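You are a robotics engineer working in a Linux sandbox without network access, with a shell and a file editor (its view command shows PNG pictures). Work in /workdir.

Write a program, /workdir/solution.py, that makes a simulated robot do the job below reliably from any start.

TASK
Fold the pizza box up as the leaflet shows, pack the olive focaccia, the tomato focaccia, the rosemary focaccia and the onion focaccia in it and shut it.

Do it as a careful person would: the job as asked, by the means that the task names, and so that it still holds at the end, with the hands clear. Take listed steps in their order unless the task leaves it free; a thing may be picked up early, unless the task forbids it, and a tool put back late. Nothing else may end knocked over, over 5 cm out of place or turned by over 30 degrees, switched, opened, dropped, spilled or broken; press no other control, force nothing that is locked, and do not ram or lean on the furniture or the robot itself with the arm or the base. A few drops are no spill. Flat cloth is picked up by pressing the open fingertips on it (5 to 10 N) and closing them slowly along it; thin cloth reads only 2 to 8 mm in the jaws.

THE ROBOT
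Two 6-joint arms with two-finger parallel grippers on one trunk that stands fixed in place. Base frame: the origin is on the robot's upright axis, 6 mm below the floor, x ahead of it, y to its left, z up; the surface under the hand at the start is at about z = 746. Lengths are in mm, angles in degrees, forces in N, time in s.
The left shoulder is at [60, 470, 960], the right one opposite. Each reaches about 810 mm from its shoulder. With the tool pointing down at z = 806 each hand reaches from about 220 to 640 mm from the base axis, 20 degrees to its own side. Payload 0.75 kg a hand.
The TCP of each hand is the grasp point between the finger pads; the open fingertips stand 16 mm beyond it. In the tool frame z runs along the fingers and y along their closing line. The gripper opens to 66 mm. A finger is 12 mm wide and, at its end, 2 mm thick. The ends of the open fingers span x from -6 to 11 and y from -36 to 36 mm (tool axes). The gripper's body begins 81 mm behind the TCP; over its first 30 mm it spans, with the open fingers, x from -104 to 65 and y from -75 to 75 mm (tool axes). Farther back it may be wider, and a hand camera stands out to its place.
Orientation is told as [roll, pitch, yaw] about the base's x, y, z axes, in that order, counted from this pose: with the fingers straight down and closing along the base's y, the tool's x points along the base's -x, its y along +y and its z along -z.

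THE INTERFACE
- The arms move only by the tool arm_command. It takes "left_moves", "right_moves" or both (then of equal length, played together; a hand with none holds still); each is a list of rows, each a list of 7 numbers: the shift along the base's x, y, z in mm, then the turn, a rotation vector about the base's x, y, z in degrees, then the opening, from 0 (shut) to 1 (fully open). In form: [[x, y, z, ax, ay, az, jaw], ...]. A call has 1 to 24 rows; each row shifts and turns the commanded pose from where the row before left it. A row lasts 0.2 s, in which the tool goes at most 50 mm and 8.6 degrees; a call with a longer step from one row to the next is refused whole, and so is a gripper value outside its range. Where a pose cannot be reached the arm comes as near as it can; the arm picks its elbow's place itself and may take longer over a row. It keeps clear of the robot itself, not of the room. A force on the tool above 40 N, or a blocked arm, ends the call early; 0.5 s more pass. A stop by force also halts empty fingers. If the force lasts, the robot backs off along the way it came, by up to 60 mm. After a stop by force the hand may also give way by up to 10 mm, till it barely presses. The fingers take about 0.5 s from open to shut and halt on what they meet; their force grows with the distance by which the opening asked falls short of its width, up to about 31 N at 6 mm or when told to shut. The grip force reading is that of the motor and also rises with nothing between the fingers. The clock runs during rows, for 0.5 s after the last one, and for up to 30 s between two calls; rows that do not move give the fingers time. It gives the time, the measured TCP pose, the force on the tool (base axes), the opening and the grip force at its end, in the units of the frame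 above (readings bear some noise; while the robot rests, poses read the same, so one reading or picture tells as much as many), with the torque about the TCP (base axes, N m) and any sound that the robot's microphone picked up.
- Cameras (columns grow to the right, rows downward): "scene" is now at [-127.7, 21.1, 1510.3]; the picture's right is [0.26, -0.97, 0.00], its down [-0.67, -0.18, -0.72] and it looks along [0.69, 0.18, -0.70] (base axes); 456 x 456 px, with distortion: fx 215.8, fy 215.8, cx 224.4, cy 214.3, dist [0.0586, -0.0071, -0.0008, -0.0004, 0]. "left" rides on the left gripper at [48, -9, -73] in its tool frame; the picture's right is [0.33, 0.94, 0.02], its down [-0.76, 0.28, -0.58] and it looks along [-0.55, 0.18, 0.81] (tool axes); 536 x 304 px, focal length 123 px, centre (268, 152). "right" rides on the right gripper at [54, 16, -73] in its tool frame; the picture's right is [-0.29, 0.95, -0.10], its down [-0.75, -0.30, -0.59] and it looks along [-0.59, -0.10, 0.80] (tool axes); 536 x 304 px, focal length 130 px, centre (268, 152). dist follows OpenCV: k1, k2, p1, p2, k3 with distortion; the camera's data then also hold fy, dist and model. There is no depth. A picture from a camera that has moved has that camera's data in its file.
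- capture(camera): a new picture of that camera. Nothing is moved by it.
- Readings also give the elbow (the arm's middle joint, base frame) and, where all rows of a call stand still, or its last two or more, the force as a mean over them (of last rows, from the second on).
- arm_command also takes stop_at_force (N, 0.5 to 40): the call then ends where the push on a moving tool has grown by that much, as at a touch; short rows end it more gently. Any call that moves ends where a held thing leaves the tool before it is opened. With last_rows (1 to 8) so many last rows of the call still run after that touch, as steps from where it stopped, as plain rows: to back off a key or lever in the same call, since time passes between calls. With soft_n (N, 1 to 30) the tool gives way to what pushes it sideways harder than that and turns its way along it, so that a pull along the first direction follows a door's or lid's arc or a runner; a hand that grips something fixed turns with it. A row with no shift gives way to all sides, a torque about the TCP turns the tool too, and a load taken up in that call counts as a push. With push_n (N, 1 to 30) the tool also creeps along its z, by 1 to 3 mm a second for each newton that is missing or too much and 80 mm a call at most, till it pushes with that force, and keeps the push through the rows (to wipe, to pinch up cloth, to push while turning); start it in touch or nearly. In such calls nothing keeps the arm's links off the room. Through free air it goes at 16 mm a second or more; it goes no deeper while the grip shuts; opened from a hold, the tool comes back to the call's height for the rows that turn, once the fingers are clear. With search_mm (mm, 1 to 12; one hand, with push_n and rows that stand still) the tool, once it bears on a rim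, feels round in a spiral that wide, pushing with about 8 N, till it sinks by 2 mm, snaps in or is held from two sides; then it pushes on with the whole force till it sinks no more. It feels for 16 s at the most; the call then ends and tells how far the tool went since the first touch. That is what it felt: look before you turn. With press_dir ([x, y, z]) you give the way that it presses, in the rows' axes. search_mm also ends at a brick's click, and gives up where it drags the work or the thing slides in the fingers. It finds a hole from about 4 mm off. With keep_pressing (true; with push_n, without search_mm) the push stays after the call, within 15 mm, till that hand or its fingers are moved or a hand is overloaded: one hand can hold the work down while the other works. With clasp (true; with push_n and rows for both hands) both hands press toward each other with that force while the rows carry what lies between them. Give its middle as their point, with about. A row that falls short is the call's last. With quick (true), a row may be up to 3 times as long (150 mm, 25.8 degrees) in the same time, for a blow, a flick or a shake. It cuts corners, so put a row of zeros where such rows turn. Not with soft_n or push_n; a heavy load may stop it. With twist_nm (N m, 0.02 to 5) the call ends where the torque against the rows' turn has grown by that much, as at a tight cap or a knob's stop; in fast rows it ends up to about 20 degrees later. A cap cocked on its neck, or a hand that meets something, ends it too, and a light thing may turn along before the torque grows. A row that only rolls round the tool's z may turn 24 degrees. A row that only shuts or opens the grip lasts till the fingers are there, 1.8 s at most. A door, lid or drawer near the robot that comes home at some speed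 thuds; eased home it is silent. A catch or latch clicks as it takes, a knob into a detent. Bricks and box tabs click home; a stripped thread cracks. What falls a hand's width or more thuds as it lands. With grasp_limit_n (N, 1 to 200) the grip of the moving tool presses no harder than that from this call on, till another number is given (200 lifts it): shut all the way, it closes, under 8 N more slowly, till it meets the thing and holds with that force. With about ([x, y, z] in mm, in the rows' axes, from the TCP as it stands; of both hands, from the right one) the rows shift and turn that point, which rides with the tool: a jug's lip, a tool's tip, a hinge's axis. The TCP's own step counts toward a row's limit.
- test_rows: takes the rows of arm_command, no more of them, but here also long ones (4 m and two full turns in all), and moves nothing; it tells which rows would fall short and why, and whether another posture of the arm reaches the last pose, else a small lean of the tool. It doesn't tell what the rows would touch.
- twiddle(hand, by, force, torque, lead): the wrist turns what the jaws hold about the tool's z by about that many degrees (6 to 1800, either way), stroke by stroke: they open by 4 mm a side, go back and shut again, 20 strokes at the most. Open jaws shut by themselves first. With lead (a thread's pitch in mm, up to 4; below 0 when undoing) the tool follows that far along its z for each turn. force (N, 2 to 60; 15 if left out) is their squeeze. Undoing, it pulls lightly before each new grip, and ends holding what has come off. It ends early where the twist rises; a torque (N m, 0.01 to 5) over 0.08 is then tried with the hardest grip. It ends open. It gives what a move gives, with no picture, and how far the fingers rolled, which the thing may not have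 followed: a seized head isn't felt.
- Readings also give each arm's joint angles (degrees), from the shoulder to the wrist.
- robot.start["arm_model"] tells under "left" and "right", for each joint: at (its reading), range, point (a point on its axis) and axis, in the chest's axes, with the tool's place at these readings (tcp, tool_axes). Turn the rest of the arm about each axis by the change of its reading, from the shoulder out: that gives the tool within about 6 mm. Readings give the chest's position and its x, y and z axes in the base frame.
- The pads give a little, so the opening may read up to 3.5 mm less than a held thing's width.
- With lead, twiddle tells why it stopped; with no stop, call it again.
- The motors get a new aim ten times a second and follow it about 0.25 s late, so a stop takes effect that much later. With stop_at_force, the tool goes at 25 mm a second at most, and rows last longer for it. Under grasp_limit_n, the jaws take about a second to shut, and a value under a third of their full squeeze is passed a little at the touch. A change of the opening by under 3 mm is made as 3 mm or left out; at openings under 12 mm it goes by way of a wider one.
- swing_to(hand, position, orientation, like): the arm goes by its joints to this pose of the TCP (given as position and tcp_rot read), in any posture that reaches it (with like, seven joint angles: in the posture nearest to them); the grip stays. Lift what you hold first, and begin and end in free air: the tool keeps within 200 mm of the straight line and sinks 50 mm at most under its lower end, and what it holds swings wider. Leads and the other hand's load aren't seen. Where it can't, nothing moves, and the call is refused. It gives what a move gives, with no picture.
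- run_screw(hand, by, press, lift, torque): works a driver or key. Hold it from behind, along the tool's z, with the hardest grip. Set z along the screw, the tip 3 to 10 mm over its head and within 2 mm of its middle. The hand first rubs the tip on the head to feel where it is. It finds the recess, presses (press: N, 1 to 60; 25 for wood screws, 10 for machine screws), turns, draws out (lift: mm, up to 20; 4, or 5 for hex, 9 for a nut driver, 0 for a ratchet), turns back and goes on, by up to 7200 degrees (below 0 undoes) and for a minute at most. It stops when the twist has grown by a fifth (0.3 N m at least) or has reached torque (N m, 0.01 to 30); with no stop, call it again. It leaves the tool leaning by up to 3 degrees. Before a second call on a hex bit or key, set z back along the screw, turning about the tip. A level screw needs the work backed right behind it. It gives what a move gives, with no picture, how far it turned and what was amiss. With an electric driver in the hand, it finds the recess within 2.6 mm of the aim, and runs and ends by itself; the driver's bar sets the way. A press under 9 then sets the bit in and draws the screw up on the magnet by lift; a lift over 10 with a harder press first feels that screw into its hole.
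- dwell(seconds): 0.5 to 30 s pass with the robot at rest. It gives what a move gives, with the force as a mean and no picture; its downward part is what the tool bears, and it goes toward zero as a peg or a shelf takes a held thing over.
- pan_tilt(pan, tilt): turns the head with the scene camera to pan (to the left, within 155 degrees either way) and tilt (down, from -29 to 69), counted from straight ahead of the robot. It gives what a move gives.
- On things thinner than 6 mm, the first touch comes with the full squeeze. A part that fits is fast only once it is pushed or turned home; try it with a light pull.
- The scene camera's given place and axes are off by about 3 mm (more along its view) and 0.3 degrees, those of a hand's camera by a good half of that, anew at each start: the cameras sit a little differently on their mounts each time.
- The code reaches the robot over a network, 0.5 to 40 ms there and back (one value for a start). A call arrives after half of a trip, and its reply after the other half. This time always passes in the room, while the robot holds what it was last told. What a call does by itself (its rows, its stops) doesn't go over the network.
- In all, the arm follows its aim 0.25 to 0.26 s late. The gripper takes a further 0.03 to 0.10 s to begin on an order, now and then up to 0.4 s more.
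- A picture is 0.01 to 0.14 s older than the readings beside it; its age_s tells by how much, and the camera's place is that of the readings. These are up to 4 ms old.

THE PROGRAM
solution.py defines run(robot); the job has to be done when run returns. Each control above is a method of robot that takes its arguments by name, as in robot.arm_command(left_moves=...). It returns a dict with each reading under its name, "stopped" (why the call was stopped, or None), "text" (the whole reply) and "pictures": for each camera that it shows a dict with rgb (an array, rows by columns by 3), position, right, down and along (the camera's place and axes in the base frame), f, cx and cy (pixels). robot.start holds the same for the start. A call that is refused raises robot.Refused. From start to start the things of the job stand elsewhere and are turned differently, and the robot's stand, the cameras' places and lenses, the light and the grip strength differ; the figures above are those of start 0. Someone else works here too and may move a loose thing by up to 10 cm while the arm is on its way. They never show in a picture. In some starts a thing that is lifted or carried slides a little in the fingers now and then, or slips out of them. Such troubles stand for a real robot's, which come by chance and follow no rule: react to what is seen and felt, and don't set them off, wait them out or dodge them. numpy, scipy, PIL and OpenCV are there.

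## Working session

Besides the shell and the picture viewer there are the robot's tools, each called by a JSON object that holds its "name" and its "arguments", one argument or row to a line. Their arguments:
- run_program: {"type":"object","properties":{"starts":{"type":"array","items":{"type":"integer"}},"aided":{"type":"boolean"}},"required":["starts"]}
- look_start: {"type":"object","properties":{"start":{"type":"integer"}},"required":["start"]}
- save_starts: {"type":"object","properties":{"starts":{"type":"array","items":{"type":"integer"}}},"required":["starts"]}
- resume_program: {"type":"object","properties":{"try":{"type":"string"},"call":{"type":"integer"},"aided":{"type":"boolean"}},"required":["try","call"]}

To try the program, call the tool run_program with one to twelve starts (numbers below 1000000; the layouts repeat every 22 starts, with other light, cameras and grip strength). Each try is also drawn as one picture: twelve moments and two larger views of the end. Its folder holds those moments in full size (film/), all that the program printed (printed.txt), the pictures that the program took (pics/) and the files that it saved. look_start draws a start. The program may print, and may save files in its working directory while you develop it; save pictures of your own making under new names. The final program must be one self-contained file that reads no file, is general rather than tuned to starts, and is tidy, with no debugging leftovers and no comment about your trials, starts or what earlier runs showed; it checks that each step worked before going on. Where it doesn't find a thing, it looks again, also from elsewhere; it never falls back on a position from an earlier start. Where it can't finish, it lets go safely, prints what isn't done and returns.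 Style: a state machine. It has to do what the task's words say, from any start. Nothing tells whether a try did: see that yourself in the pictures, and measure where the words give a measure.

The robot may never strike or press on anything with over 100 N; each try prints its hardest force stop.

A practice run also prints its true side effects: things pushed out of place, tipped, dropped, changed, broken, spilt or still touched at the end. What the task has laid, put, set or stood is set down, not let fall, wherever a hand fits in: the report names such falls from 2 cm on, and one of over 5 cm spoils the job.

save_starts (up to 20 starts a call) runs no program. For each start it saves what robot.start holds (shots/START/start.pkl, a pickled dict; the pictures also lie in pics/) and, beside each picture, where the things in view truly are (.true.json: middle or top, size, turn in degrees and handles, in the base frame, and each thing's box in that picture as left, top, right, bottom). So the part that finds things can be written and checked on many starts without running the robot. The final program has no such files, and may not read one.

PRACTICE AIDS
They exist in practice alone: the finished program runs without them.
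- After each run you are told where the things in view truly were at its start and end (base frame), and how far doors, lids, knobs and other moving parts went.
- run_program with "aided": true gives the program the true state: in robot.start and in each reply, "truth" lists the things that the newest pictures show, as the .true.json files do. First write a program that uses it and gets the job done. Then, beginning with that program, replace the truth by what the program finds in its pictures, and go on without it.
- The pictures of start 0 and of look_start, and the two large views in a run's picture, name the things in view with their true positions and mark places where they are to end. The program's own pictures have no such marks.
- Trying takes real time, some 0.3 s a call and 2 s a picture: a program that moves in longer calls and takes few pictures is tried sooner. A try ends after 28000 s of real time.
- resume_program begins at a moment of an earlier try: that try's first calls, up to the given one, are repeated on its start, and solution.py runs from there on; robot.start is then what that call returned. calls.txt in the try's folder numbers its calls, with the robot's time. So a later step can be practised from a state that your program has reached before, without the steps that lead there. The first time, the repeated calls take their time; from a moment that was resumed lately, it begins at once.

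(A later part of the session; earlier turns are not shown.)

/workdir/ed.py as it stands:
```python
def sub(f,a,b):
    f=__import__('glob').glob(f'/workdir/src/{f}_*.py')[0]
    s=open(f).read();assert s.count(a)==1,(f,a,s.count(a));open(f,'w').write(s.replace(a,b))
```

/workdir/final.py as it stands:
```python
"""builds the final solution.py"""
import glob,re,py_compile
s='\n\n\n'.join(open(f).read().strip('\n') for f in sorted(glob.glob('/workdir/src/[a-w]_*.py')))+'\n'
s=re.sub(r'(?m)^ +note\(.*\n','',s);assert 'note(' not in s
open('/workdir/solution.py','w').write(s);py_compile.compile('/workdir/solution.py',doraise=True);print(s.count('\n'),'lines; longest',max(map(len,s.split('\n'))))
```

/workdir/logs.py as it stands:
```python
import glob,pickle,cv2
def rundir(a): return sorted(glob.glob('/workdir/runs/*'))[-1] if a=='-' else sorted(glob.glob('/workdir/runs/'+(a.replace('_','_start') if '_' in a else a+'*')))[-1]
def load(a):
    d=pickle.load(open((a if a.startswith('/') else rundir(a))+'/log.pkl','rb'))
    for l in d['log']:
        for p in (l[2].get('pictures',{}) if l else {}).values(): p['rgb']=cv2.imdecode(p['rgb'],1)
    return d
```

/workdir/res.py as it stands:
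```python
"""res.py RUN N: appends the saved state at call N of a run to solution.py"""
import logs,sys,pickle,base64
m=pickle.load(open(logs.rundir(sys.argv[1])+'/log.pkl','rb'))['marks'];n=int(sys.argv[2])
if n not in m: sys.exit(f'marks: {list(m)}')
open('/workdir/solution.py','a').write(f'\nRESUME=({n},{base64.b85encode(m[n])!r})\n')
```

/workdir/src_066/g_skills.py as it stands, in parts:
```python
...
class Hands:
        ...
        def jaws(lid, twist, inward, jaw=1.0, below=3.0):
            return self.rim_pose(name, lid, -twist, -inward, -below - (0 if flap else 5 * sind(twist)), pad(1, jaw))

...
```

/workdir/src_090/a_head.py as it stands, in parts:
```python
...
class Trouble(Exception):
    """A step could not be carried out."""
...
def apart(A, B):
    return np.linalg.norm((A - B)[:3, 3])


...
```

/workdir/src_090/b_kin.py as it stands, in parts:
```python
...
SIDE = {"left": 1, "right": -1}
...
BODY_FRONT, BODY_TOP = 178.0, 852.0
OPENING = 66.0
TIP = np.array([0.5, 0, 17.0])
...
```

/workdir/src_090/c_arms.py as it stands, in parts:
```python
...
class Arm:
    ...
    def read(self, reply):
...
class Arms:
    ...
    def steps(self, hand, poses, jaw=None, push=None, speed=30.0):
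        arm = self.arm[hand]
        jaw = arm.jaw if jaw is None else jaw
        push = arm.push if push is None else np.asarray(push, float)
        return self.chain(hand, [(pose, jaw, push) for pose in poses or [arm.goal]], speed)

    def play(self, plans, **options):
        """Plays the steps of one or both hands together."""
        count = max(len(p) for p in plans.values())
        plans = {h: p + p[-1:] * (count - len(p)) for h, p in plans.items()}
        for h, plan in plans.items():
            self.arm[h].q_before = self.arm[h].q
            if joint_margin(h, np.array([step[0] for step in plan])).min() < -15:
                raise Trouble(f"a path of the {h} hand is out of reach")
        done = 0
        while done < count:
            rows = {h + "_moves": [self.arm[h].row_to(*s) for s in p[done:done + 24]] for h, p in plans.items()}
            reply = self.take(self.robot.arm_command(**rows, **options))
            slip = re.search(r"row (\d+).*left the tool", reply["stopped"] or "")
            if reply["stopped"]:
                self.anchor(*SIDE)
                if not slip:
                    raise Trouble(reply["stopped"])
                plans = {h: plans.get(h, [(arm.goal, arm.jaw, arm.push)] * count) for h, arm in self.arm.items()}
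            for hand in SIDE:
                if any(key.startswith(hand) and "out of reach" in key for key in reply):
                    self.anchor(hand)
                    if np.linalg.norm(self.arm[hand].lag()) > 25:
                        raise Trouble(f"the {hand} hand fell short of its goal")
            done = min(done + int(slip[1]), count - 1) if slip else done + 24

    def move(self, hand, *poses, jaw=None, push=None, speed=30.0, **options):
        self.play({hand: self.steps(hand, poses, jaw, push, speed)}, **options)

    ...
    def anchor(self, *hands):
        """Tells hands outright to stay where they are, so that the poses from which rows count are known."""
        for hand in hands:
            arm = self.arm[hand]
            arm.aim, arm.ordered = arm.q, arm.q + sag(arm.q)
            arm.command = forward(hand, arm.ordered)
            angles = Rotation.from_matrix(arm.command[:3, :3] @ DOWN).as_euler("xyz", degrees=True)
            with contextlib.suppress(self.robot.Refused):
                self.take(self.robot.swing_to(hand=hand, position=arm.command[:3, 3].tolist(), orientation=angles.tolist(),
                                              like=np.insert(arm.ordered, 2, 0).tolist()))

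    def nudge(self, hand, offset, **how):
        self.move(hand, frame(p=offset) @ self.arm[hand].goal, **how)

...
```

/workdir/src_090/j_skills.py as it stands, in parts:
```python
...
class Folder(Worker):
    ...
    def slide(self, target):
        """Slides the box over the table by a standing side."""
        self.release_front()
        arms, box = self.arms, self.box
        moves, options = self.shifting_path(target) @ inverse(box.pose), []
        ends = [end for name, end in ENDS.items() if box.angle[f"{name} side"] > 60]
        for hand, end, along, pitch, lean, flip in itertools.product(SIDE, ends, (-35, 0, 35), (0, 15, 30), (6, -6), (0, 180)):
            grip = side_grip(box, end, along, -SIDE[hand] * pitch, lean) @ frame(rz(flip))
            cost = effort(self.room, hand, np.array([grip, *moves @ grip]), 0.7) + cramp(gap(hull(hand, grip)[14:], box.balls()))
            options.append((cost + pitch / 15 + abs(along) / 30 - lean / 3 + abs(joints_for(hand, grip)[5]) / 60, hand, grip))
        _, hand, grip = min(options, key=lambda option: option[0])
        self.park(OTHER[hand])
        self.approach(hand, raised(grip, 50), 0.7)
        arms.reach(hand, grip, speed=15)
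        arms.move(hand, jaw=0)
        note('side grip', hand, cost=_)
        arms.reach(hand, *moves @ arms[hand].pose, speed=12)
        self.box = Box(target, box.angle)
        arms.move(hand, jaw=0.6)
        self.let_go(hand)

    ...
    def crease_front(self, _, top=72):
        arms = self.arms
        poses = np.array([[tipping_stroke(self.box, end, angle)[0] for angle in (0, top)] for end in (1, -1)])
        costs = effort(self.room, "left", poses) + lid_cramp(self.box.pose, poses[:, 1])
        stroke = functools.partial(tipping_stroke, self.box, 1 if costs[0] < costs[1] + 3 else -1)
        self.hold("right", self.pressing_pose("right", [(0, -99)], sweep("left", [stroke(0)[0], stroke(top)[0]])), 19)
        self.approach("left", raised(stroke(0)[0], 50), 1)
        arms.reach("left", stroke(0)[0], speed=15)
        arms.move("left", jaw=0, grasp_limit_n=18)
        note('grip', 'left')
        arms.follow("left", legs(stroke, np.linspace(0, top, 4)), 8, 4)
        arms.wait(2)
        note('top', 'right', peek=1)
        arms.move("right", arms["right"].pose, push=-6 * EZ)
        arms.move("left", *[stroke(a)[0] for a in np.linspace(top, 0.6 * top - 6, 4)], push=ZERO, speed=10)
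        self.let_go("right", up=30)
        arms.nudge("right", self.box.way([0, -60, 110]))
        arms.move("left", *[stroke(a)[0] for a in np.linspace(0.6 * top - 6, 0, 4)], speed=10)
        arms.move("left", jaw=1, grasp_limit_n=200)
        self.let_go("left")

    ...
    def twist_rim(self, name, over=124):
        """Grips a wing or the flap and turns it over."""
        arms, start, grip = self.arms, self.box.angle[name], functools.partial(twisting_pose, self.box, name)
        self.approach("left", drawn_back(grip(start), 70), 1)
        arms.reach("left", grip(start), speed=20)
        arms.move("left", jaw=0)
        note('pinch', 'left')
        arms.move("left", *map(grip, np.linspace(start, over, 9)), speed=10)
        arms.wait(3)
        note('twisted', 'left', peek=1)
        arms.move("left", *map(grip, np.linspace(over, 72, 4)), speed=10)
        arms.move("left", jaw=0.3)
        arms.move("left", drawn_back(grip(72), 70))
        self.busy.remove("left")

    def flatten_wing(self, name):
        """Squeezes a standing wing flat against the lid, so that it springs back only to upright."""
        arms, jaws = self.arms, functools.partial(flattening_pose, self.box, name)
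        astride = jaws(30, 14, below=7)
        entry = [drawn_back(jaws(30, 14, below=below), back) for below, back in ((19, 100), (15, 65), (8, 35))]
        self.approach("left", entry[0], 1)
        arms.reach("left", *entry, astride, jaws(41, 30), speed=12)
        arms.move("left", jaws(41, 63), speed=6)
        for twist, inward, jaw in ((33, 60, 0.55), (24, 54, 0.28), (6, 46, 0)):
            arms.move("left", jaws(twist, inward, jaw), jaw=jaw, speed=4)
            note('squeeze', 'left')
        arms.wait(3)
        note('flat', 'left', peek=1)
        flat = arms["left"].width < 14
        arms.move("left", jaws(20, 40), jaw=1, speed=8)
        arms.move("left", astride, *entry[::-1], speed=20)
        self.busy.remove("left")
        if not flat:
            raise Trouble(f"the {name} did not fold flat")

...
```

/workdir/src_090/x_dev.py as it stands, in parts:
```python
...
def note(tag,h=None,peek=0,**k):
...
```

```bash
cd /workdir && export OMP_NUM_THREADS=1 && cat > /tmp/e.py <<'E'
import sys,re;sys.path.insert(0,'/workdir')
from ed import sub
s=open('/workdir/src/c_arms.py').read();a=s.index('            slip = re.search(');b=s.index('    def move(self')
sub('c',s[a:b],'''            short = [int(re.search(r"\\d+", str(remark))[0]) for key, remark in reply.items() if "out of reach" in key]
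            if reply["stopped"]:
                plans = {h: plans.get(h, [(arm.goal, arm.jaw, arm.push)] * count) for h, arm in self.arm.items()}
                self.anchor(*SIDE)
                slip = re.search(r"row (\\d+) \\((\\w+) hand.*left the tool", reply["stopped"])
                if not slip or self.arm[slip[2]].width < EMPTY:
                    raise Trouble(reply["stopped"])
                done = min(done + int(slip[1]), count - 1)
            elif short:
                self.anchor(*plans)
                done += min(short)
                if any(apart(self.arm[h].pose, plan[done - 1][0]) > 25 for h, plan in plans.items()):
                    raise Trouble("a hand fell short of its goal")
            else:
                done += 24

''')
sub('c','''"""Plays the steps of one or both hands together."""''','''"""Plays the steps of one or both hands together; goes on where a call ends early for a harmless reason."""''')
sub('c','''                                              like=np.insert(arm.ordered, 2, 0).tolist()))
''','''                                              like=np.insert(arm.ordered, 2, 0).tolist()))
            arm.goal = arm.pose
''')
sub('c','''    def nudge(self''','''    def pinch(self, hand, **options):
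        self.move(hand, jaw=0, **options)
        if self.arm[hand].width < EMPTY:
            raise Trouble(f"the {hand} hand missed the card")

    def nudge(self''')
sub('b','OPENING = 66.0','OPENING, EMPTY = 66.0, 0.6')
sub('j','''        arms.move(hand, jaw=0)
        note('side grip\'''','''        arms.pinch(hand)
        note('side grip\'''')
sub('j','arms.move("left", jaw=0, grasp_limit_n=18)','arms.pinch("left", grasp_limit_n=18)')
sub('j','''        arms.move("left", jaw=0)
        note('pinch\'''','''        arms.pinch("left")
        note('pinch\'''')
sub('j','''        for twist, inward, jaw in ((33, 60, 0.55), (24, 54, 0.28), (6, 46, 0)):
            arms.move("left", jaws(twist, inward, jaw), jaw=jaw, speed=4)
            note('squeeze', 'left')
''','''        for twist, inward, jaw in ((33, 60, 0.55), (24, 54, 0.28), (6, 46, 0)):
            arms.move("left", jaws(twist, inward, jaw), jaw=jaw, speed=4)
            note('squeeze', 'left')
        for _ in range(3):
            if arms["left"].width >= 14:
                arms.move("left", jaws(24, 58, arms["left"].width / OPENING), jaws(6, 46, 0), speed=4)
                note('squeeze', 'left')
''')
E
python3 /tmp/e.py; python3 - <<'E'
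import pickle
L=pickle.load(open('/workdir/runs/090_start35/log.pkl','rb'))['log'];print(repr(L[335][2]['stopped']))
E
./mk.sh <<'E'

def trial():
    QUIET[0]=1;steps(12);print([l[:75] for l in DETAIL if 'squeeze' in l or 'DID' in l])
E
python3 res.py 090_32 0
```

```text
'stopped in row 6 (left hand): the held thing left the tool; the commanded pose is now the measured one'marks: [54, 79, 128, 147, 190, 233, 261, 291, 320, 352, 368, 396, 412, 470, 492, 507, 524, 563, 588, 624, 651, 667, 765]
```

```bash
cd /workdir && python3 res.py 090_32 524
```

```text
(no output)
```

{"name": "resume_program", "arguments": {
  "try": "090_start32",
  "call": 524,
  "aided": true
}}

```text
start 32: the program ran to its end; ended at 1243 s after 93 calls; force stops 0; side effects: focaccia box front is still touched; focaccia box inner is still touched; picture: runs/091_start32/film.png
truly, at the start (base frame, mm): pizza box middle [379.0, 25.0, 741.0], turned 7.0 degrees; olive focaccia middle [634.0, -271.0, 763.0], turned -174.0 degrees; pizza box inside top [379.0, 27.0, 742.0], turned 7.0 degrees; tomato focaccia middle [567.0, -156.0, 763.0], turned 77.0 degrees; rosemary focaccia middle [542.0, -240.0, 763.0], turned -26.0 degrees; onion focaccia middle [657.0, -198.0, 763.0], turned -34.0 degrees; pizza box back wall middle [367.0, 130.0, 741.0], turned to -0.0 degrees (shut 90.0, open 0.0); pizza box left back ear middle [242.0, 115.0, 741.0], turned to 0.0 degrees (shut 90.0, open 0.0); pizza box left side middle [254.0, 11.0, 741.0], turned to 0.0 degrees (shut 90.0, open 0.0); pizza box lid middle [355.0, 230.0, 741.0], turned to 0.0 degrees (shut 90.0, open 0.0); pizza box right back ear middle [491.0, 144.0, 741.0], turned to 0.0 degrees (shut 90.0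, open 0.0); pizza box left lid wing middle [240.0, 220.0, 741.0], turned to 0.0 degrees (shut 90.0, open 0.0); pizza box right side middle [504.0, 40.0, 741.0], turned to 0.0 degrees (shut 90.0, open 0.0); pizza box front wall middle [391.0, -80.0, 741.0], turned to -0.0 degrees (shut 90.0, open 0.0); pizza box right lid wing middle [470.0, 246.0, 741.0], turned to 0.0 degrees (shut 90.0, open 0.0); pizza box left front ear middle [267.0, -96.0, 741.0], turned to -0.0 degrees (shut 90.0, open 0.0)
truly, at the end (base frame, mm): pizza box middle [393.0, 8.0, 741.0], turned -2.0 degrees; olive focaccia middle [634.0, -271.0, 763.0], turned -174.0 degrees; pizza box inside top [393.0, 10.0, 742.0], turned -2.0 degrees; tomato focaccia middle [567.0, -156.0, 763.0], turned 77.0 degrees; rosemary focaccia middle [542.0, -240.0, 763.0], turned -26.0 degrees; onion focaccia middle [657.0, -198.0, 763.0], turned -34.0 degrees; pizza box inner wall middle [390.0, -67.0, 766.0], turned to 93.7 degrees (shut 90.0, open 0.0); pizza box front wall middle [389.0, -74.0, 765.0], turned to 89.5 degrees (shut 90.0, open 0.0); pizza box wall top middle [390.0, -71.0, 789.0], turned to 86.9 degrees (shut 90.0, open 0.0); pizza box left side middle [291.0, 12.0, 765.0], turned to 89.0 degrees (shut 90.0, open 0.0); pizza box left lid wing middle [306.0, 180.0, 836.0], turned to 99.5 degrees (shut 90.0, open 0.0); pizza box right side middle [495.0, 3.0, 765.0], turned to 89.0 degrees (shut 90.0, open 0.0); pizza box lid flap middle [404.0, 259.0, 882.0], turned to 1.4 degrees (shut 90.0, open 0.0); pizza box left back ear middle [321.0, 87.0, 765.0], turned to 94.6 degrees (shut 90.0, open 0.0); pizza box right back ear middle [471.0, 81.0, 765.0], turned to 92.8 degrees (shut 90.0, open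 0.0); pizza box back wall middle [397.0, 108.0, 756.0], turned to 39.8 degrees (shut 90.0, open 0.0)
truly, parts that move: pizza box back wall turns from 90 (shut) to 0 (open) degrees: -0 at the start, -1.3 to 90.6 on the way, 39.8 at the end; pizza box left back ear turns from 90 (shut) to 0 (open) degrees: 0 at the start, -26.6 to 165.2 on the way, 94.6 at the end; pizza box left side turns from 90 (shut) to 0 (open) degrees: 0 at the start, 0 to 147.5 on the way, 89 at the end; pizza box lid turns from 90 (shut) to 0 (open) degrees: 0 at the start, -3.6 to 13.3 on the way, -0.6 at the end; pizza box right back ear turns from 90 (shut) to 0 (open) degrees: 0 at the start, -12.4 to 161.1 on the way, 92.8 at the end; pizza box left lid wing turns from 90 (shut) to 0 (open) degrees: 0 at the start, 0 to 172 on the way, 99.5 at the end; pizza box right side turns from 90 (shut) to 0 (open) degrees: 0 at the start, 0 to 141.9 on the way, 89 at the end; pizza box front wall turns from 90 (shut) to 0 (open) degrees: -0 at the start, -0 to 90.6 on the way, 89.5 at the end
#551 TROUBLE the far wing did not fold flat [388 6]y-1 back=41 fw=77 lid=-0
['#543 squeeze l[53 199 114] off[6 1 5] F[5 1 1] w56 [383 8]y2 back=38 fw=92 ', '#544 squeeze l[51 202 109] off[4 1 6] F[-3 4 5] w48 [384 8]y1 back=33 fw=10', '#545 squeeze l[54 205 103] off[3 -1 4] F[-5 4 5] w32 [387 8]y-1 back=32 fw=', '#546 squeeze l[53 205 103] off[2 -1 4] F[-5 3 5] w32 [387 7]y-0 back=33 fw=', '#547 squeeze l[54 206 102] off[3 -0 4] F[-4 5 5] w31 [387 7]y-0 fw=131', '#548 squeeze l[54 206 102] off[3 -0 4] F[-4 5 5] w30 [388 7]y-0', '#577 squeeze l[52 198 115] off[5 2 6] F[4 -0 0] w52 [384 9]y3 back=37 fw=10', '#578 squeeze l[49 202 110] off[3 1 6] F[-5 4 5] w42 [385 10]y2 back=34 fw=1', '#579 squeeze l[52 206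 100] off[1 1 1] F[-5 3 2] w9 [389 9]y-0 back=38 fw=17', '#588 DID 10 fold_wing [390 9]y-1 back=40 fw=98 lid=-0', '#605 squeeze l[-47 194 111] off[-0 -3 2] F[-1 -1 2] w37 [395 7]y-4 back=38 ', '#606 squeeze l[-47 200 105] off[-0 -1 1] F[1 0 2] w19 [394 7]y-3 back=39 li', '#607 squeeze l[-50 205 100] off[1 0 1] F[2 -3 1] w7 [393 8]y-3 back=38 nw=1', '#616 DID 11 fold_wing [393 8]y-3 back=40 lid=-1 nw=100']
['#616 DID 11 fold_wing [393 8]y-3 back=40 lid=-1 nw=100']
```

```bash
cd /workdir; ls; wc -l src/*; grep -n "def flatten_wing" -A60 src/j_skills.py
```

```text
__pycache__
a.txt
b.txt
bd.py
cal0.py
cal1.py
cal2.py
cal3.py
cam.py
det.py
ed.py
fe.py
final.py
final_086.py
fit0.py
fk.py
fk2.py
fk3.py
fk4.py
food.pkl
fv.py
geo_truth.py
handview.py
kin0.py
le.py
leaf.py
lg.py
lib0.py
lk.py
logs.py
looks
lv.py
mk.sh
mkfood.py
mklook.py
mkp.sh
mkq.sh
mkrooms.py
mont.py
mv.py
off.py
old
oor.py
pc.py
pics
plan0.py
res.py
rooms.pkl
runs
seq.py
shots
show.sh
sim.py
solution.py
src
src_065
src_066
src_069
src_079
src_081
src_084
src_085
src_090
start0
stiff.py
summ.py
summ2.py
t.py
t2.py
t3.py
topview.py
trk.py
trk2.py
trk3.py
true_poses.pkl
tv.py
vv.py
   109 src/a_head.py
   108 src/b_kin.py
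   219 src/c_arms.py
   122 src/d_box.py
   232 src/e_sight.py
   115 src/f_room.py
   166 src/g_strokes.py
   124 src/h_plan.py
   197 src/i_worker.py
   501 src/j_skills.py
    79 src/m_job.py
   102 src/x_dev.py
  2074 total
336:    def flatten_wing(self, name):
337-        """Squeezes a standing wing flat against the lid, so that it springs back only to upright."""
338-        arms, jaws = self.arms, functools.partial(flattening_pose, self.box, name)
339-        astride = jaws(30, 14, below=7)
340-        entry = [drawn_back(jaws(30, 14, below=below), back) for below, back in ((19, 100), (15, 65), (8, 35))]
341-        self.approach("left", entry[0], 1)
342-        arms.reach("left", *entry, astride, jaws(41, 30), speed=12)
343-        arms.move("left", jaws(41, 63), speed=6)
344-        for twist, inward, jaw in ((33, 60, 0.55), (24, 54, 0.28), (6, 46, 0)):
345-            arms.move("left", jaws(twist, inward, jaw), jaw=jaw, speed=4)
346-            note('squeeze', 'left')
347-        for _ in range(3):
348-            if arms["left"].width >= 14:
349-                arms.move("left", jaws(24, 58, arms["left"].width / OPENING), jaws(6, 46, 0), speed=4)
350-                note('squeeze', 'left')
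351-        arms.wait(3)
352-        note('flat', 'left', peek=1)
353-        flat = arms["left"].width < 14
354-        arms.move("left", jaws(20, 40), jaw=1, speed=8)
355-        arms.move("left", astride, *entry[::-1], speed=20)
356-        self.busy.remove("left")
357-        if not flat:
358-            raise Trouble(f"the {name} did not fold flat")
359-
360-    def fold_wing(self, name):
361-        self.hold_front()
362-        if self.box.angle[name] < 55:
363-            self.twist_rim(name)
364-            self.box = self.box.folded({name: 69})
365-        self.flatten_wing(name)
366-
367-    def fold_flap(self, _):
368-        self.hold_front()
369-        self.twist_rim("flap")
370-
371-    def grips(self, piece, slot):
372-        """The easiest grip on a focaccia, and the pose that then sets it in its slot."""
373-        picks = [(piece_grip(piece @ frame(rz(end)), pitch, roll), pitch, abs(roll) / 1.5 + abs(pitch) / 10)
374-                 for end in (0, 180) for pitch in range(-15, 26, 5) for roll in (0, 6, -6, 12, -12)]
375-        poses, pitches, costs = map(np.array, zip(*picks))
376-        leans = np.array(slot_pitches(slot))
377-        drops = np.array([piece_grip(slot_pose(self.box, slot), lean) for lean in leans])
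378-        total = (costs + unease("right", poses))[:, None] + unease("right", drops) + (pitches[:, None] - leans) ** 2 / 25
379-        pick, drop = np.unravel_index(total.argmin(), total.shape)
380-        note('grips', pitch=pitches[pick], lean=leans[drop], cost=total.min())
381-        return poses[pick], raised(drops[drop], 15 * abs(sind(pitches[pick] - leans[drop])))
382-
383-    def pick_up(self, piece, slot):
384-        """Takes a close look at a focaccia and grips it; returns the poses that set it back and in its slot."""
385-        arms = self.arms
386-        for _ in range(3):
387-            self.travel("right", raised(self.grips(piece, slot)[0], 85), 1)
388-            seen = [pose for pose, _ in self.pieces_near(piece[:3, 3], 140) if apart(pose, piece) < 32]
389-            if not seen:
390-                raise Trouble("a focaccia is no longer where it was")
391-            aimed, piece = piece, seen[0]
392-            note('piece', piece=piece)
393-            if apart(piece, aimed) < 10:
394-                break
395-        grip, drop = self.grips(piece, slot)
396-        self.travel("right", raised(grip, 50), 0.92)
```

```bash
cd /workdir; python3 - <<'E'
from ed import sub
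sub('j','''        for _ in range(3):
            if arms["left"].width >= 14:
                arms.move("left", jaws(24, 58, arms["left"].width / OPENING), jaws(6, 46, 0), speed=4)
                note('squeeze', 'left')
''','')
E
python3 final.py; wc solution.py; sed -n 1,440p solution.py
```

```text
1931 lines; longest 148
 1931 12046 97239 solution.py
"""Folds a pizza box from its flat blank, packs four focaccias in it and shuts it."""
import collections
import contextlib
import enum
import functools
import itertools
import re

import cv2
import numpy as np
from scipy.interpolate import interp1d
from scipy.ndimage import distance_transform_edt, map_coordinates
from scipy.optimize import linear_sum_assignment
from scipy.spatial.distance import cdist
from scipy.spatial.transform import Rotation


class Trouble(Exception):
    """A step could not be carried out."""


# ---------------------------------------------------------------- geometry

EX, EY, EZ = np.eye(3)
ZERO = np.zeros(3)


def sind(a):
    return np.sin(np.radians(a))


def cosd(a):
    return np.cos(np.radians(a))


def acosd(c):
    return np.degrees(np.arccos(np.clip(c, -1, 1)))


def atan2d(y, x):
    return np.degrees(np.arctan2(y, x))


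def wrap(a, period=360.0):
    return (a + period / 2) % period - period / 2


def excess(a):
    return np.maximum(a, 0)


def unit(v):
    v = np.asarray(v, float)
    return v / (np.linalg.norm(v, axis=-1, keepdims=True) + 1e-12)


def axis_turn(axis, angle):
    R = np.zeros(np.shape(angle) + (3, 3))
    i, j = (axis + 1) % 3, (axis + 2) % 3
    R[..., axis, axis] = 1
    R[..., i, i] = R[..., j, j] = cosd(angle)
    R[..., j, i] = sind(angle)
    R[..., i, j] = -R[..., j, i]
    return R


rx, ry, rz = (functools.partial(axis_turn, axis) for axis in range(3))


def turn(vector):
    """Rotation matrix of a rotation vector in degrees."""
    return cv2.Rodrigues(np.radians(np.asarray(vector, float)))[0]


def turn_vector(R):
    return Rotation.from_matrix(R).as_rotvec(degrees=True)


def frame(R=np.eye(3), p=(0, 0, 0)):
    T = np.zeros(np.broadcast_shapes(np.shape(R)[:-2], np.shape(p)[:-1]) + (4, 4))
    T[..., :3, :3], T[..., :3, 3], T[..., 3, 3] = R, p, 1
    return T


def inverse(T):
    return frame(T[:3, :3].T, -T[:3, :3].T @ T[:3, 3])


def apply(T, points):
    """Takes a point or an array of points along with a motion, or a list of points with each of many motions."""
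    shift = T[..., :3, 3] if np.ndim(points) == 1 else T[..., None, :3, 3]
    return np.asarray(points, float) @ np.swapaxes(T[..., :3, :3], -1, -2) + shift


def apart(A, B):
    return np.linalg.norm((A - B)[:3, 3])


def about(R, point):
    """The rigid motion that turns by R about a point."""
    return frame(R, np.asarray(point, float) - R @ point)


def blend(A, B, s, point=(0, 0, 0)):
    """The pose a share s of the way from A to B; the given tool point goes straight."""
    R = turn(s * turn_vector(B[:3, :3] @ A[:3, :3].T)) @ A[:3, :3]
    return frame(R, (1 - s) * apply(A, point) + s * apply(B, point) - R @ point)


# ---------------------------------------------------------------- arm kinematics (for one pose or an array of them)

SIDE = {"left": 1, "right": -1}
OTHER = {"left": "right", "right": "left"}
DOWN = np.diag([-1.0, 1.0, -1.0])
FLANGE = np.array([[0, 0, 1.0], [0, 1, 0], [-1, 0, 0]])
UPPER_ARM, FOREARM, HAND = np.array([59.55, 0, 300.0]), 300.0, 199.8
JOINT_RANGE = np.array([[-175, 175], [-104, 70], [2, 178], [-175, 175], [3, 126], [-175, 175]])
BODY_FRONT, BODY_TOP = 178.0, 852.0
OPENING, EMPTY = 66.0, 0.6
TIP = np.array([0.5, 0, 17.0])
FINGERS = np.array([(a * (5.5 + 0.37 * d), b * (2 + 0.36 * d), -d) for d in range(0, 61, 2) for a in (1, -1) for b in (1, -1)])


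def shoulder(hand):
    return np.array([60.0, 470.0 * SIDE[hand], 959.9])


def wrist(hand, T):
    """The wrist as seen from the shoulder."""
    return T[..., :3, 3] - HAND * T[..., :3, 2] - shoulder(hand)


def forward(hand, q):
    """TCP pose at the six joint angles q."""
    s, q = -SIDE[hand], np.moveaxis(q, -1, 0)
    upper = rz(s * q[0]) @ ry(q[1])
    fore = upper @ ry(q[2] - 90)
    tool = fore @ rx(s * q[3]) @ ry(q[4]) @ rx(s * q[5])
    return frame(tool @ FLANGE, shoulder(hand) + upper @ UPPER_ARM + FOREARM * fore[..., 0] + HAND * tool[..., 0])


def joints_for(hand, T):
    """Elbow-up joint angles for a TCP pose."""
    s, w = -SIDE[hand], wrist(hand, T)
    a, b, d = np.linalg.norm(UPPER_ARM), FOREARM, np.linalg.norm(w, axis=-1)
    crank, azimuth = atan2d(UPPER_ARM[0], UPPER_ARM[2]), atan2d(w[..., 1], w[..., 0])
    lift = acosd(w[..., 2] / d) - crank - acosd((a * a + d * d - b * b) / (2 * a * d))
    bend = 180 + crank - acosd((a * a + b * b - d * d) / (2 * a * b))
    M = ry(90 - lift - bend) @ rz(-azimuth) @ T[..., :3, :3] @ FLANGE.T
    return np.stack([s * azimuth, lift, bend, s * atan2d(M[..., 1, 0], -M[..., 2, 0]),
                     acosd(M[..., 0, 0]), s * atan2d(M[..., 0, 1], M[..., 0, 2])], -1)


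def joint_margin(hand, T):
    """Degrees left to the nearest joint end, or millimetres to full stretch; negative out of reach."""
    q = joints_for(hand, T)
    return np.minimum(np.minimum(q - JOINT_RANGE[:, 0], JOINT_RANGE[:, 1] - q).min(-1),
                      602 - np.linalg.norm(wrist(hand, T), axis=-1))


def attitude(yaw, lean=0.0, toward=0.0):
    """Tool turned by yaw about the upright, its tips then swung by lean toward an azimuth."""
    return rz(toward) @ ry(-lean) @ rz(yaw - toward) @ DOWN


def tip_at(place, R, point=TIP):
    """TCP pose that puts a tool point at a place."""
    return frame(R, np.asarray(place, float) - R @ point)


def pad(side, jaw=1.0):
    """Tool point at the end of one finger's pad."""
    return TIP + [0, side * jaw * OPENING / 2, 0]


def raised(T, height):
    return frame(p=height * EZ) @ T


def drawn_back(T, distance):
    return T @ frame(p=-distance * EZ)


def hull(hand, T, jaw=1.0):
    """Balls (x, y, z, radius) that cover the hand and the forearm."""
    w = jaw * OPENING / 2
    finger = [(0, 2, 12, 6), (0, 4, 0, 10), (9, 7, -18, 11), (-9, 7, -18, 11), (15, 11, -40, 14), (-15, 11, -40, 14), (0, 11, -60, 18)]
    balls = np.array([(x, s * (w + y), z, r) for s in (1, -1) for x, y, z, r in finger]
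                     + [(0, y, -86, 22) for y in (-56, -28, 0, 28, 56)]
                     + [(48, 10, -84, 21), (48, -10, -84, 21), (-96, 0, -117, 34), (-55, 0, -117, 26)]
                     + [(0, 0, z, 40) for z in (-125, -160, -200)], float)
    centres, q = apply(T, balls[:, :3]), joints_for(hand, T)
    elbow = shoulder(hand) + rz(-SIDE[hand] * q[..., 0]) @ ry(q[..., 1]) @ UPPER_ARM
    centres = np.concatenate([centres, np.linspace(elbow, centres[..., -1, :], 6, False, axis=-2)], -2)
    return np.insert(centres, 3, np.r_[balls[:, 3], [36] * 6], -1)


def sweep(hand, poses):
    return hull(hand, np.array(list(poses))).reshape(-1, 4)


def gap(a, b):
    """Least distance from a set of balls, or from each of many sets, to the balls b."""
    flat = a.reshape(-1, 4)
    return ((cdist(flat[:, :3], b[:, :3]) - b[:, 3]).min(1, initial=1e3) - flat[:, 3]).reshape(a.shape[:-1]).min(-1)


def unease(hand, T, jaw=1.0):
    """How awkward a pose is for an arm: 0 when it is comfortable and clear of the robot's body."""
    x, y, z, r = np.moveaxis(hull(hand, T, jaw)[..., :-6, :], -1, 0)
    sx, sy, sz = shoulder(hand)
    slab, pedestal = np.maximum(x - BODY_FRONT, z - BODY_TOP), np.maximum(np.hypot(x - sx, y - sy) - 68, z - sz - 55)
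    body = (np.minimum(slab, pedestal) - r).min(-1)
    stretch = np.linalg.norm(wrist(hand, T), axis=-1)
    return excess(stretch - 530) / 4 + excess(195 - stretch) / 2 + 1.5 * excess(12 - joint_margin(hand, T)) + 2 * excess(18 - body)


# ---------------------------------------------------------------- moving the arms

JOINT_FRICTION = np.array([0.34, 0.72, 0.52, 0.15, 0.15, 0.3])
JOINT_STIFFNESS = np.array([1.25, 4.8, 3.7, 1.2, 2.0, 0.4])


def sag(q):
    """How far each soft joint must be led to bear the arm's weight."""
    level = sind(q[1] + q[2])
    return np.array([0, -0.9 * sind(q[1] + 11) - 0.6 * level, -0.55 * level, 0, 0, 0])


class Arm:
    """What is known of one arm: readings, their errors and the pose last commanded."""

    def __init__(self, hand, reply):
        self.hand = hand
        self.zero, self.sense, self.bias = np.zeros((3, 6))
        self.jaw = 1.0
        self.push = np.zeros(3)
        self.read(reply)
        self.command = self.goal = self.reading
        self.aim = self.ordered = self.q_before = self.q

    def read(self, reply):
        h = self.hand
        R = Rotation.from_euler("xyz", reply[h + "_tcp_rot"], degrees=True).as_matrix() @ DOWN
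        self.reading = frame(R, reply[h + "_position"])
        self.q = np.delete(reply[h + "_joint angles"], 2)
        exact = joints_for(h, self.reading)
        if np.abs(exact - self.q).max() < 2:
            self.q = exact
        self.force = np.array(reply.get(h + "_mean force", reply[h + "_force"]), float)
        self.width = reply[h + "_grip_width"]

    @property
    def pose(self):
        """Best estimate of where the tool truly is."""
        return forward(self.hand, self.q + self.zero)

    def tip(self, point=TIP):
        return apply(self.pose, point)

    def lag(self):
        return apply(self.goal, TIP) - self.tip()

    def balls(self):
        """Balls that cover the whole arm."""
        balls = hull(self.hand, self.pose, self.width / OPENING)
        return np.vstack([balls, np.linspace(balls[-6] + [0, 0, 0, 14], [*shoulder(self.hand), 50], 7)])

    def levers(self, q):
        """How the fingertips move with each joint, in metres a radian."""
        here = apply(forward(self.hand, q), TIP)
        return np.array([apply(forward(self.hand, q + d), TIP) - here for d in 0.0573 * np.eye(6)])

    def strain(self, q):
        """How far each soft joint must be led to bear the arm and exert self.push."""
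        return sag(q) + (self.levers(q) @ self.push / JOINT_STIFFNESS if self.push.any() else 0.0)

    def stiffness(self):
        """Newtons at the fingertips for each millimetre that they are held off their command."""
        levers = self.levers(self.q)
        return np.linalg.inv(17.45 * levers.T @ (levers / JOINT_STIFFNESS[:, None]))

    def row_to(self, goal, jaw, push):
        """The row that takes the tool to a true pose, leading each joint by its friction."""
        q, self.push = joints_for(self.hand, goal) - self.zero, push
        self.sense = np.clip(self.sense + (q - self.aim) / 0.12, -1, 1)
        self.ordered = q + self.bias + JOINT_FRICTION * self.sense + self.strain(q)
        command = forward(self.hand, self.ordered)
        shift = command[:3, 3] - self.command[:3, 3]
        spin = turn_vector(command[:3, :3] @ self.command[:3, :3].T)
        share = min(1.0, 49 / (np.linalg.norm(shift) + 1e-9), 8.5 / (np.linalg.norm(spin) + 1e-9))
        self.command = frame(turn(share * spin) @ self.command[:3, :3], self.command[:3, 3] + share * shift)
        self.aim, self.goal, self.jaw = q, goal, jaw
        return [float(v) for v in (*(share * shift), *(share * spin), np.clip(jaw, 0, 1))]

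    def learn(self):
        """In free air, splits each joint's lag behind its command into friction and sag."""
        lag = self.ordered - self.q - self.strain(self.q)
        sliding = self.sense * (self.q - self.q_before) > 0.12
        held = np.clip(self.bias, lag - JOINT_FRICTION, lag + JOINT_FRICTION)
        self.bias += 0.6 * (np.where(sliding, lag - JOINT_FRICTION * np.sign(self.sense), held) - self.bias)
        self.sense = np.clip((lag - self.bias) / JOINT_FRICTION, -1, 1)
        self.aim = self.q.copy()


class Arms:
    """Moves both arms along paths of true poses."""

    def __init__(self, robot):
        self.robot = robot
        self.arm = {h: Arm(h, robot.start) for h in SIDE}
        self.sounds = []

    def __getitem__(self, hand):
        return self.arm[hand]

    def balls(self):
        return np.vstack([arm.balls() for arm in self.arm.values()])

    def take(self, reply):
        for arm in self.arm.values():
            arm.read(reply)
        self.sounds += [str(v) for k, v in reply.items() if "sound" in k or "heard" in k]
        return reply

    def chain(self, hand, marks, speed=30.0):
        """Cuts a path through marks of (pose, jaw, push) into rows; speed is in mm a row."""
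        arm = self.arm[hand]
        rows = [(arm.goal, arm.jaw, arm.push)]
        for pose, jaw, push in marks:
            last, last_jaw, last_push = rows[-1]
            far = apart(pose, last) / speed
            spin = np.linalg.norm(turn_vector(pose[:3, :3] @ last[:3, :3].T)) / min(6.5, 1.5 + speed / 2)
            n = int(np.ceil(max(1, far, spin, 3 * abs(jaw - last_jaw), np.linalg.norm(push - last_push) / 3)))
            rows += [(blend(last, pose, s, TIP), last_jaw + s * (jaw - last_jaw), last_push + s * (push - last_push))
                     for s in np.arange(1, n + 1) / n]
        return rows[1:]

    def steps(self, hand, poses, jaw=None, push=None, speed=30.0):
        arm = self.arm[hand]
        jaw = arm.jaw if jaw is None else jaw
        push = arm.push if push is None else np.asarray(push, float)
        return self.chain(hand, [(pose, jaw, push) for pose in poses or [arm.goal]], speed)

    def play(self, plans, **options):
        """Plays the steps of one or both hands together; goes on where a call ends early for a harmless reason."""
        count = max(len(p) for p in plans.values())
        plans = {h: p + p[-1:] * (count - len(p)) for h, p in plans.items()}
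        for h, plan in plans.items():
            self.arm[h].q_before = self.arm[h].q
            if joint_margin(h, np.array([step[0] for step in plan])).min() < -15:
                raise Trouble(f"a path of the {h} hand is out of reach")
        done = 0
        while done < count:
            rows = {h + "_moves": [self.arm[h].row_to(*s) for s in p[done:done + 24]] for h, p in plans.items()}
            reply = self.take(self.robot.arm_command(**rows, **options))
            short = [int(re.search(r"\d+", str(remark))[0]) for key, remark in reply.items() if "out of reach" in key]
            if reply["stopped"]:
                plans = {h: plans.get(h, [(arm.goal, arm.jaw, arm.push)] * count) for h, arm in self.arm.items()}
                self.anchor(*SIDE)
                slip = re.search(r"row (\d+) \((\w+) hand.*left the tool", reply["stopped"])
                if not slip or self.arm[slip[2]].width < EMPTY:
                    raise Trouble(reply["stopped"])
                done = min(done + int(slip[1]), count - 1)
            elif short:
                self.anchor(*plans)
                done += min(short)
                if any(apart(self.arm[h].pose, plan[done - 1][0]) > 25 for h, plan in plans.items()):
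                    raise Trouble("a hand fell short of its goal")
            else:
                done += 24

    def move(self, hand, *poses, jaw=None, push=None, speed=30.0, **options):
        self.play({hand: self.steps(hand, poses, jaw, push, speed)}, **options)

    def follow(self, hand, legs, speed=5.0, most=10.0, after=None):
        """Follows legs of (pose, jaw, expected load), pushing harder where the tool falls behind; calls after for each."""
        arm, extra = self.arm[hand], np.zeros(3)
        for leg in legs:
            self.play({hand: self.chain(hand, [(pose, jaw, load + extra) for pose, jaw, load in leg], speed)})
            extra += 0.6 * arm.stiffness() @ arm.lag()
            extra *= min(1.0, most / (np.linalg.norm(extra) + 1e-9))
            if after:
                after()

    def bear(self, hand, force, idle):
        """With the fingertips stuck on something, trims the push until the reading matches."""
        arm = self.arm[hand]
        for _ in range(2):
            missing = force + arm.force - idle
            if np.linalg.norm(missing) < 3.5:
                break
            self.move(hand, push=arm.push + 0.8 * missing)

    def settle(self, hand, within=1.5, tries=2):
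        """In free air, corrects the command until the tool rests at its goal."""
        arm = self.arm[hand]
        for _ in range(tries):
            if np.linalg.norm(arm.lag()) < within:
                break
            arm.learn()
            self.move(hand, arm.goal)

    def reach(self, hand, *poses, within=1.5, **how):
        """Moves through free air and settles at the last pose."""
        plan = self.steps(hand, poses, **how)
        before = plan[-2][0] if len(plan) > 1 else self.arm[hand].goal
        end, *rest = plan[-1]
        self.play({hand: plan[:-1] + [(blend(before, end, s), *rest) for s in (0.6, 0.88, 1.0)]})
        self.settle(hand, within)

    def anchor(self, *hands):
        """Tells hands outright to stay where they are, so that the poses from which rows count are known."""
        for hand in hands:
            arm = self.arm[hand]
            arm.aim, arm.ordered = arm.q, arm.q + sag(arm.q)
            arm.command = forward(hand, arm.ordered)
            angles = Rotation.from_matrix(arm.command[:3, :3] @ DOWN).as_euler("xyz", degrees=True)
            with contextlib.suppress(self.robot.Refused):
                self.take(self.robot.swing_to(hand=hand, position=arm.command[:3, 3].tolist(), orientation=angles.tolist(),
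                                              like=np.insert(arm.ordered, 2, 0).tolist()))
            arm.goal = arm.pose

    def pinch(self, hand, **options):
        self.move(hand, jaw=0, **options)
        if self.arm[hand].width < EMPTY:
            raise Trouble(f"the {hand} hand missed the card")

    def nudge(self, hand, offset, **how):
        self.move(hand, frame(p=offset) @ self.arm[hand].goal, **how)

    def wait(self, seconds):
        self.take(self.robot.dwell(seconds=seconds))


# ---------------------------------------------------------------- the box

CARD = 3.0
ENDS = {"far": 1, "near": -1}
```

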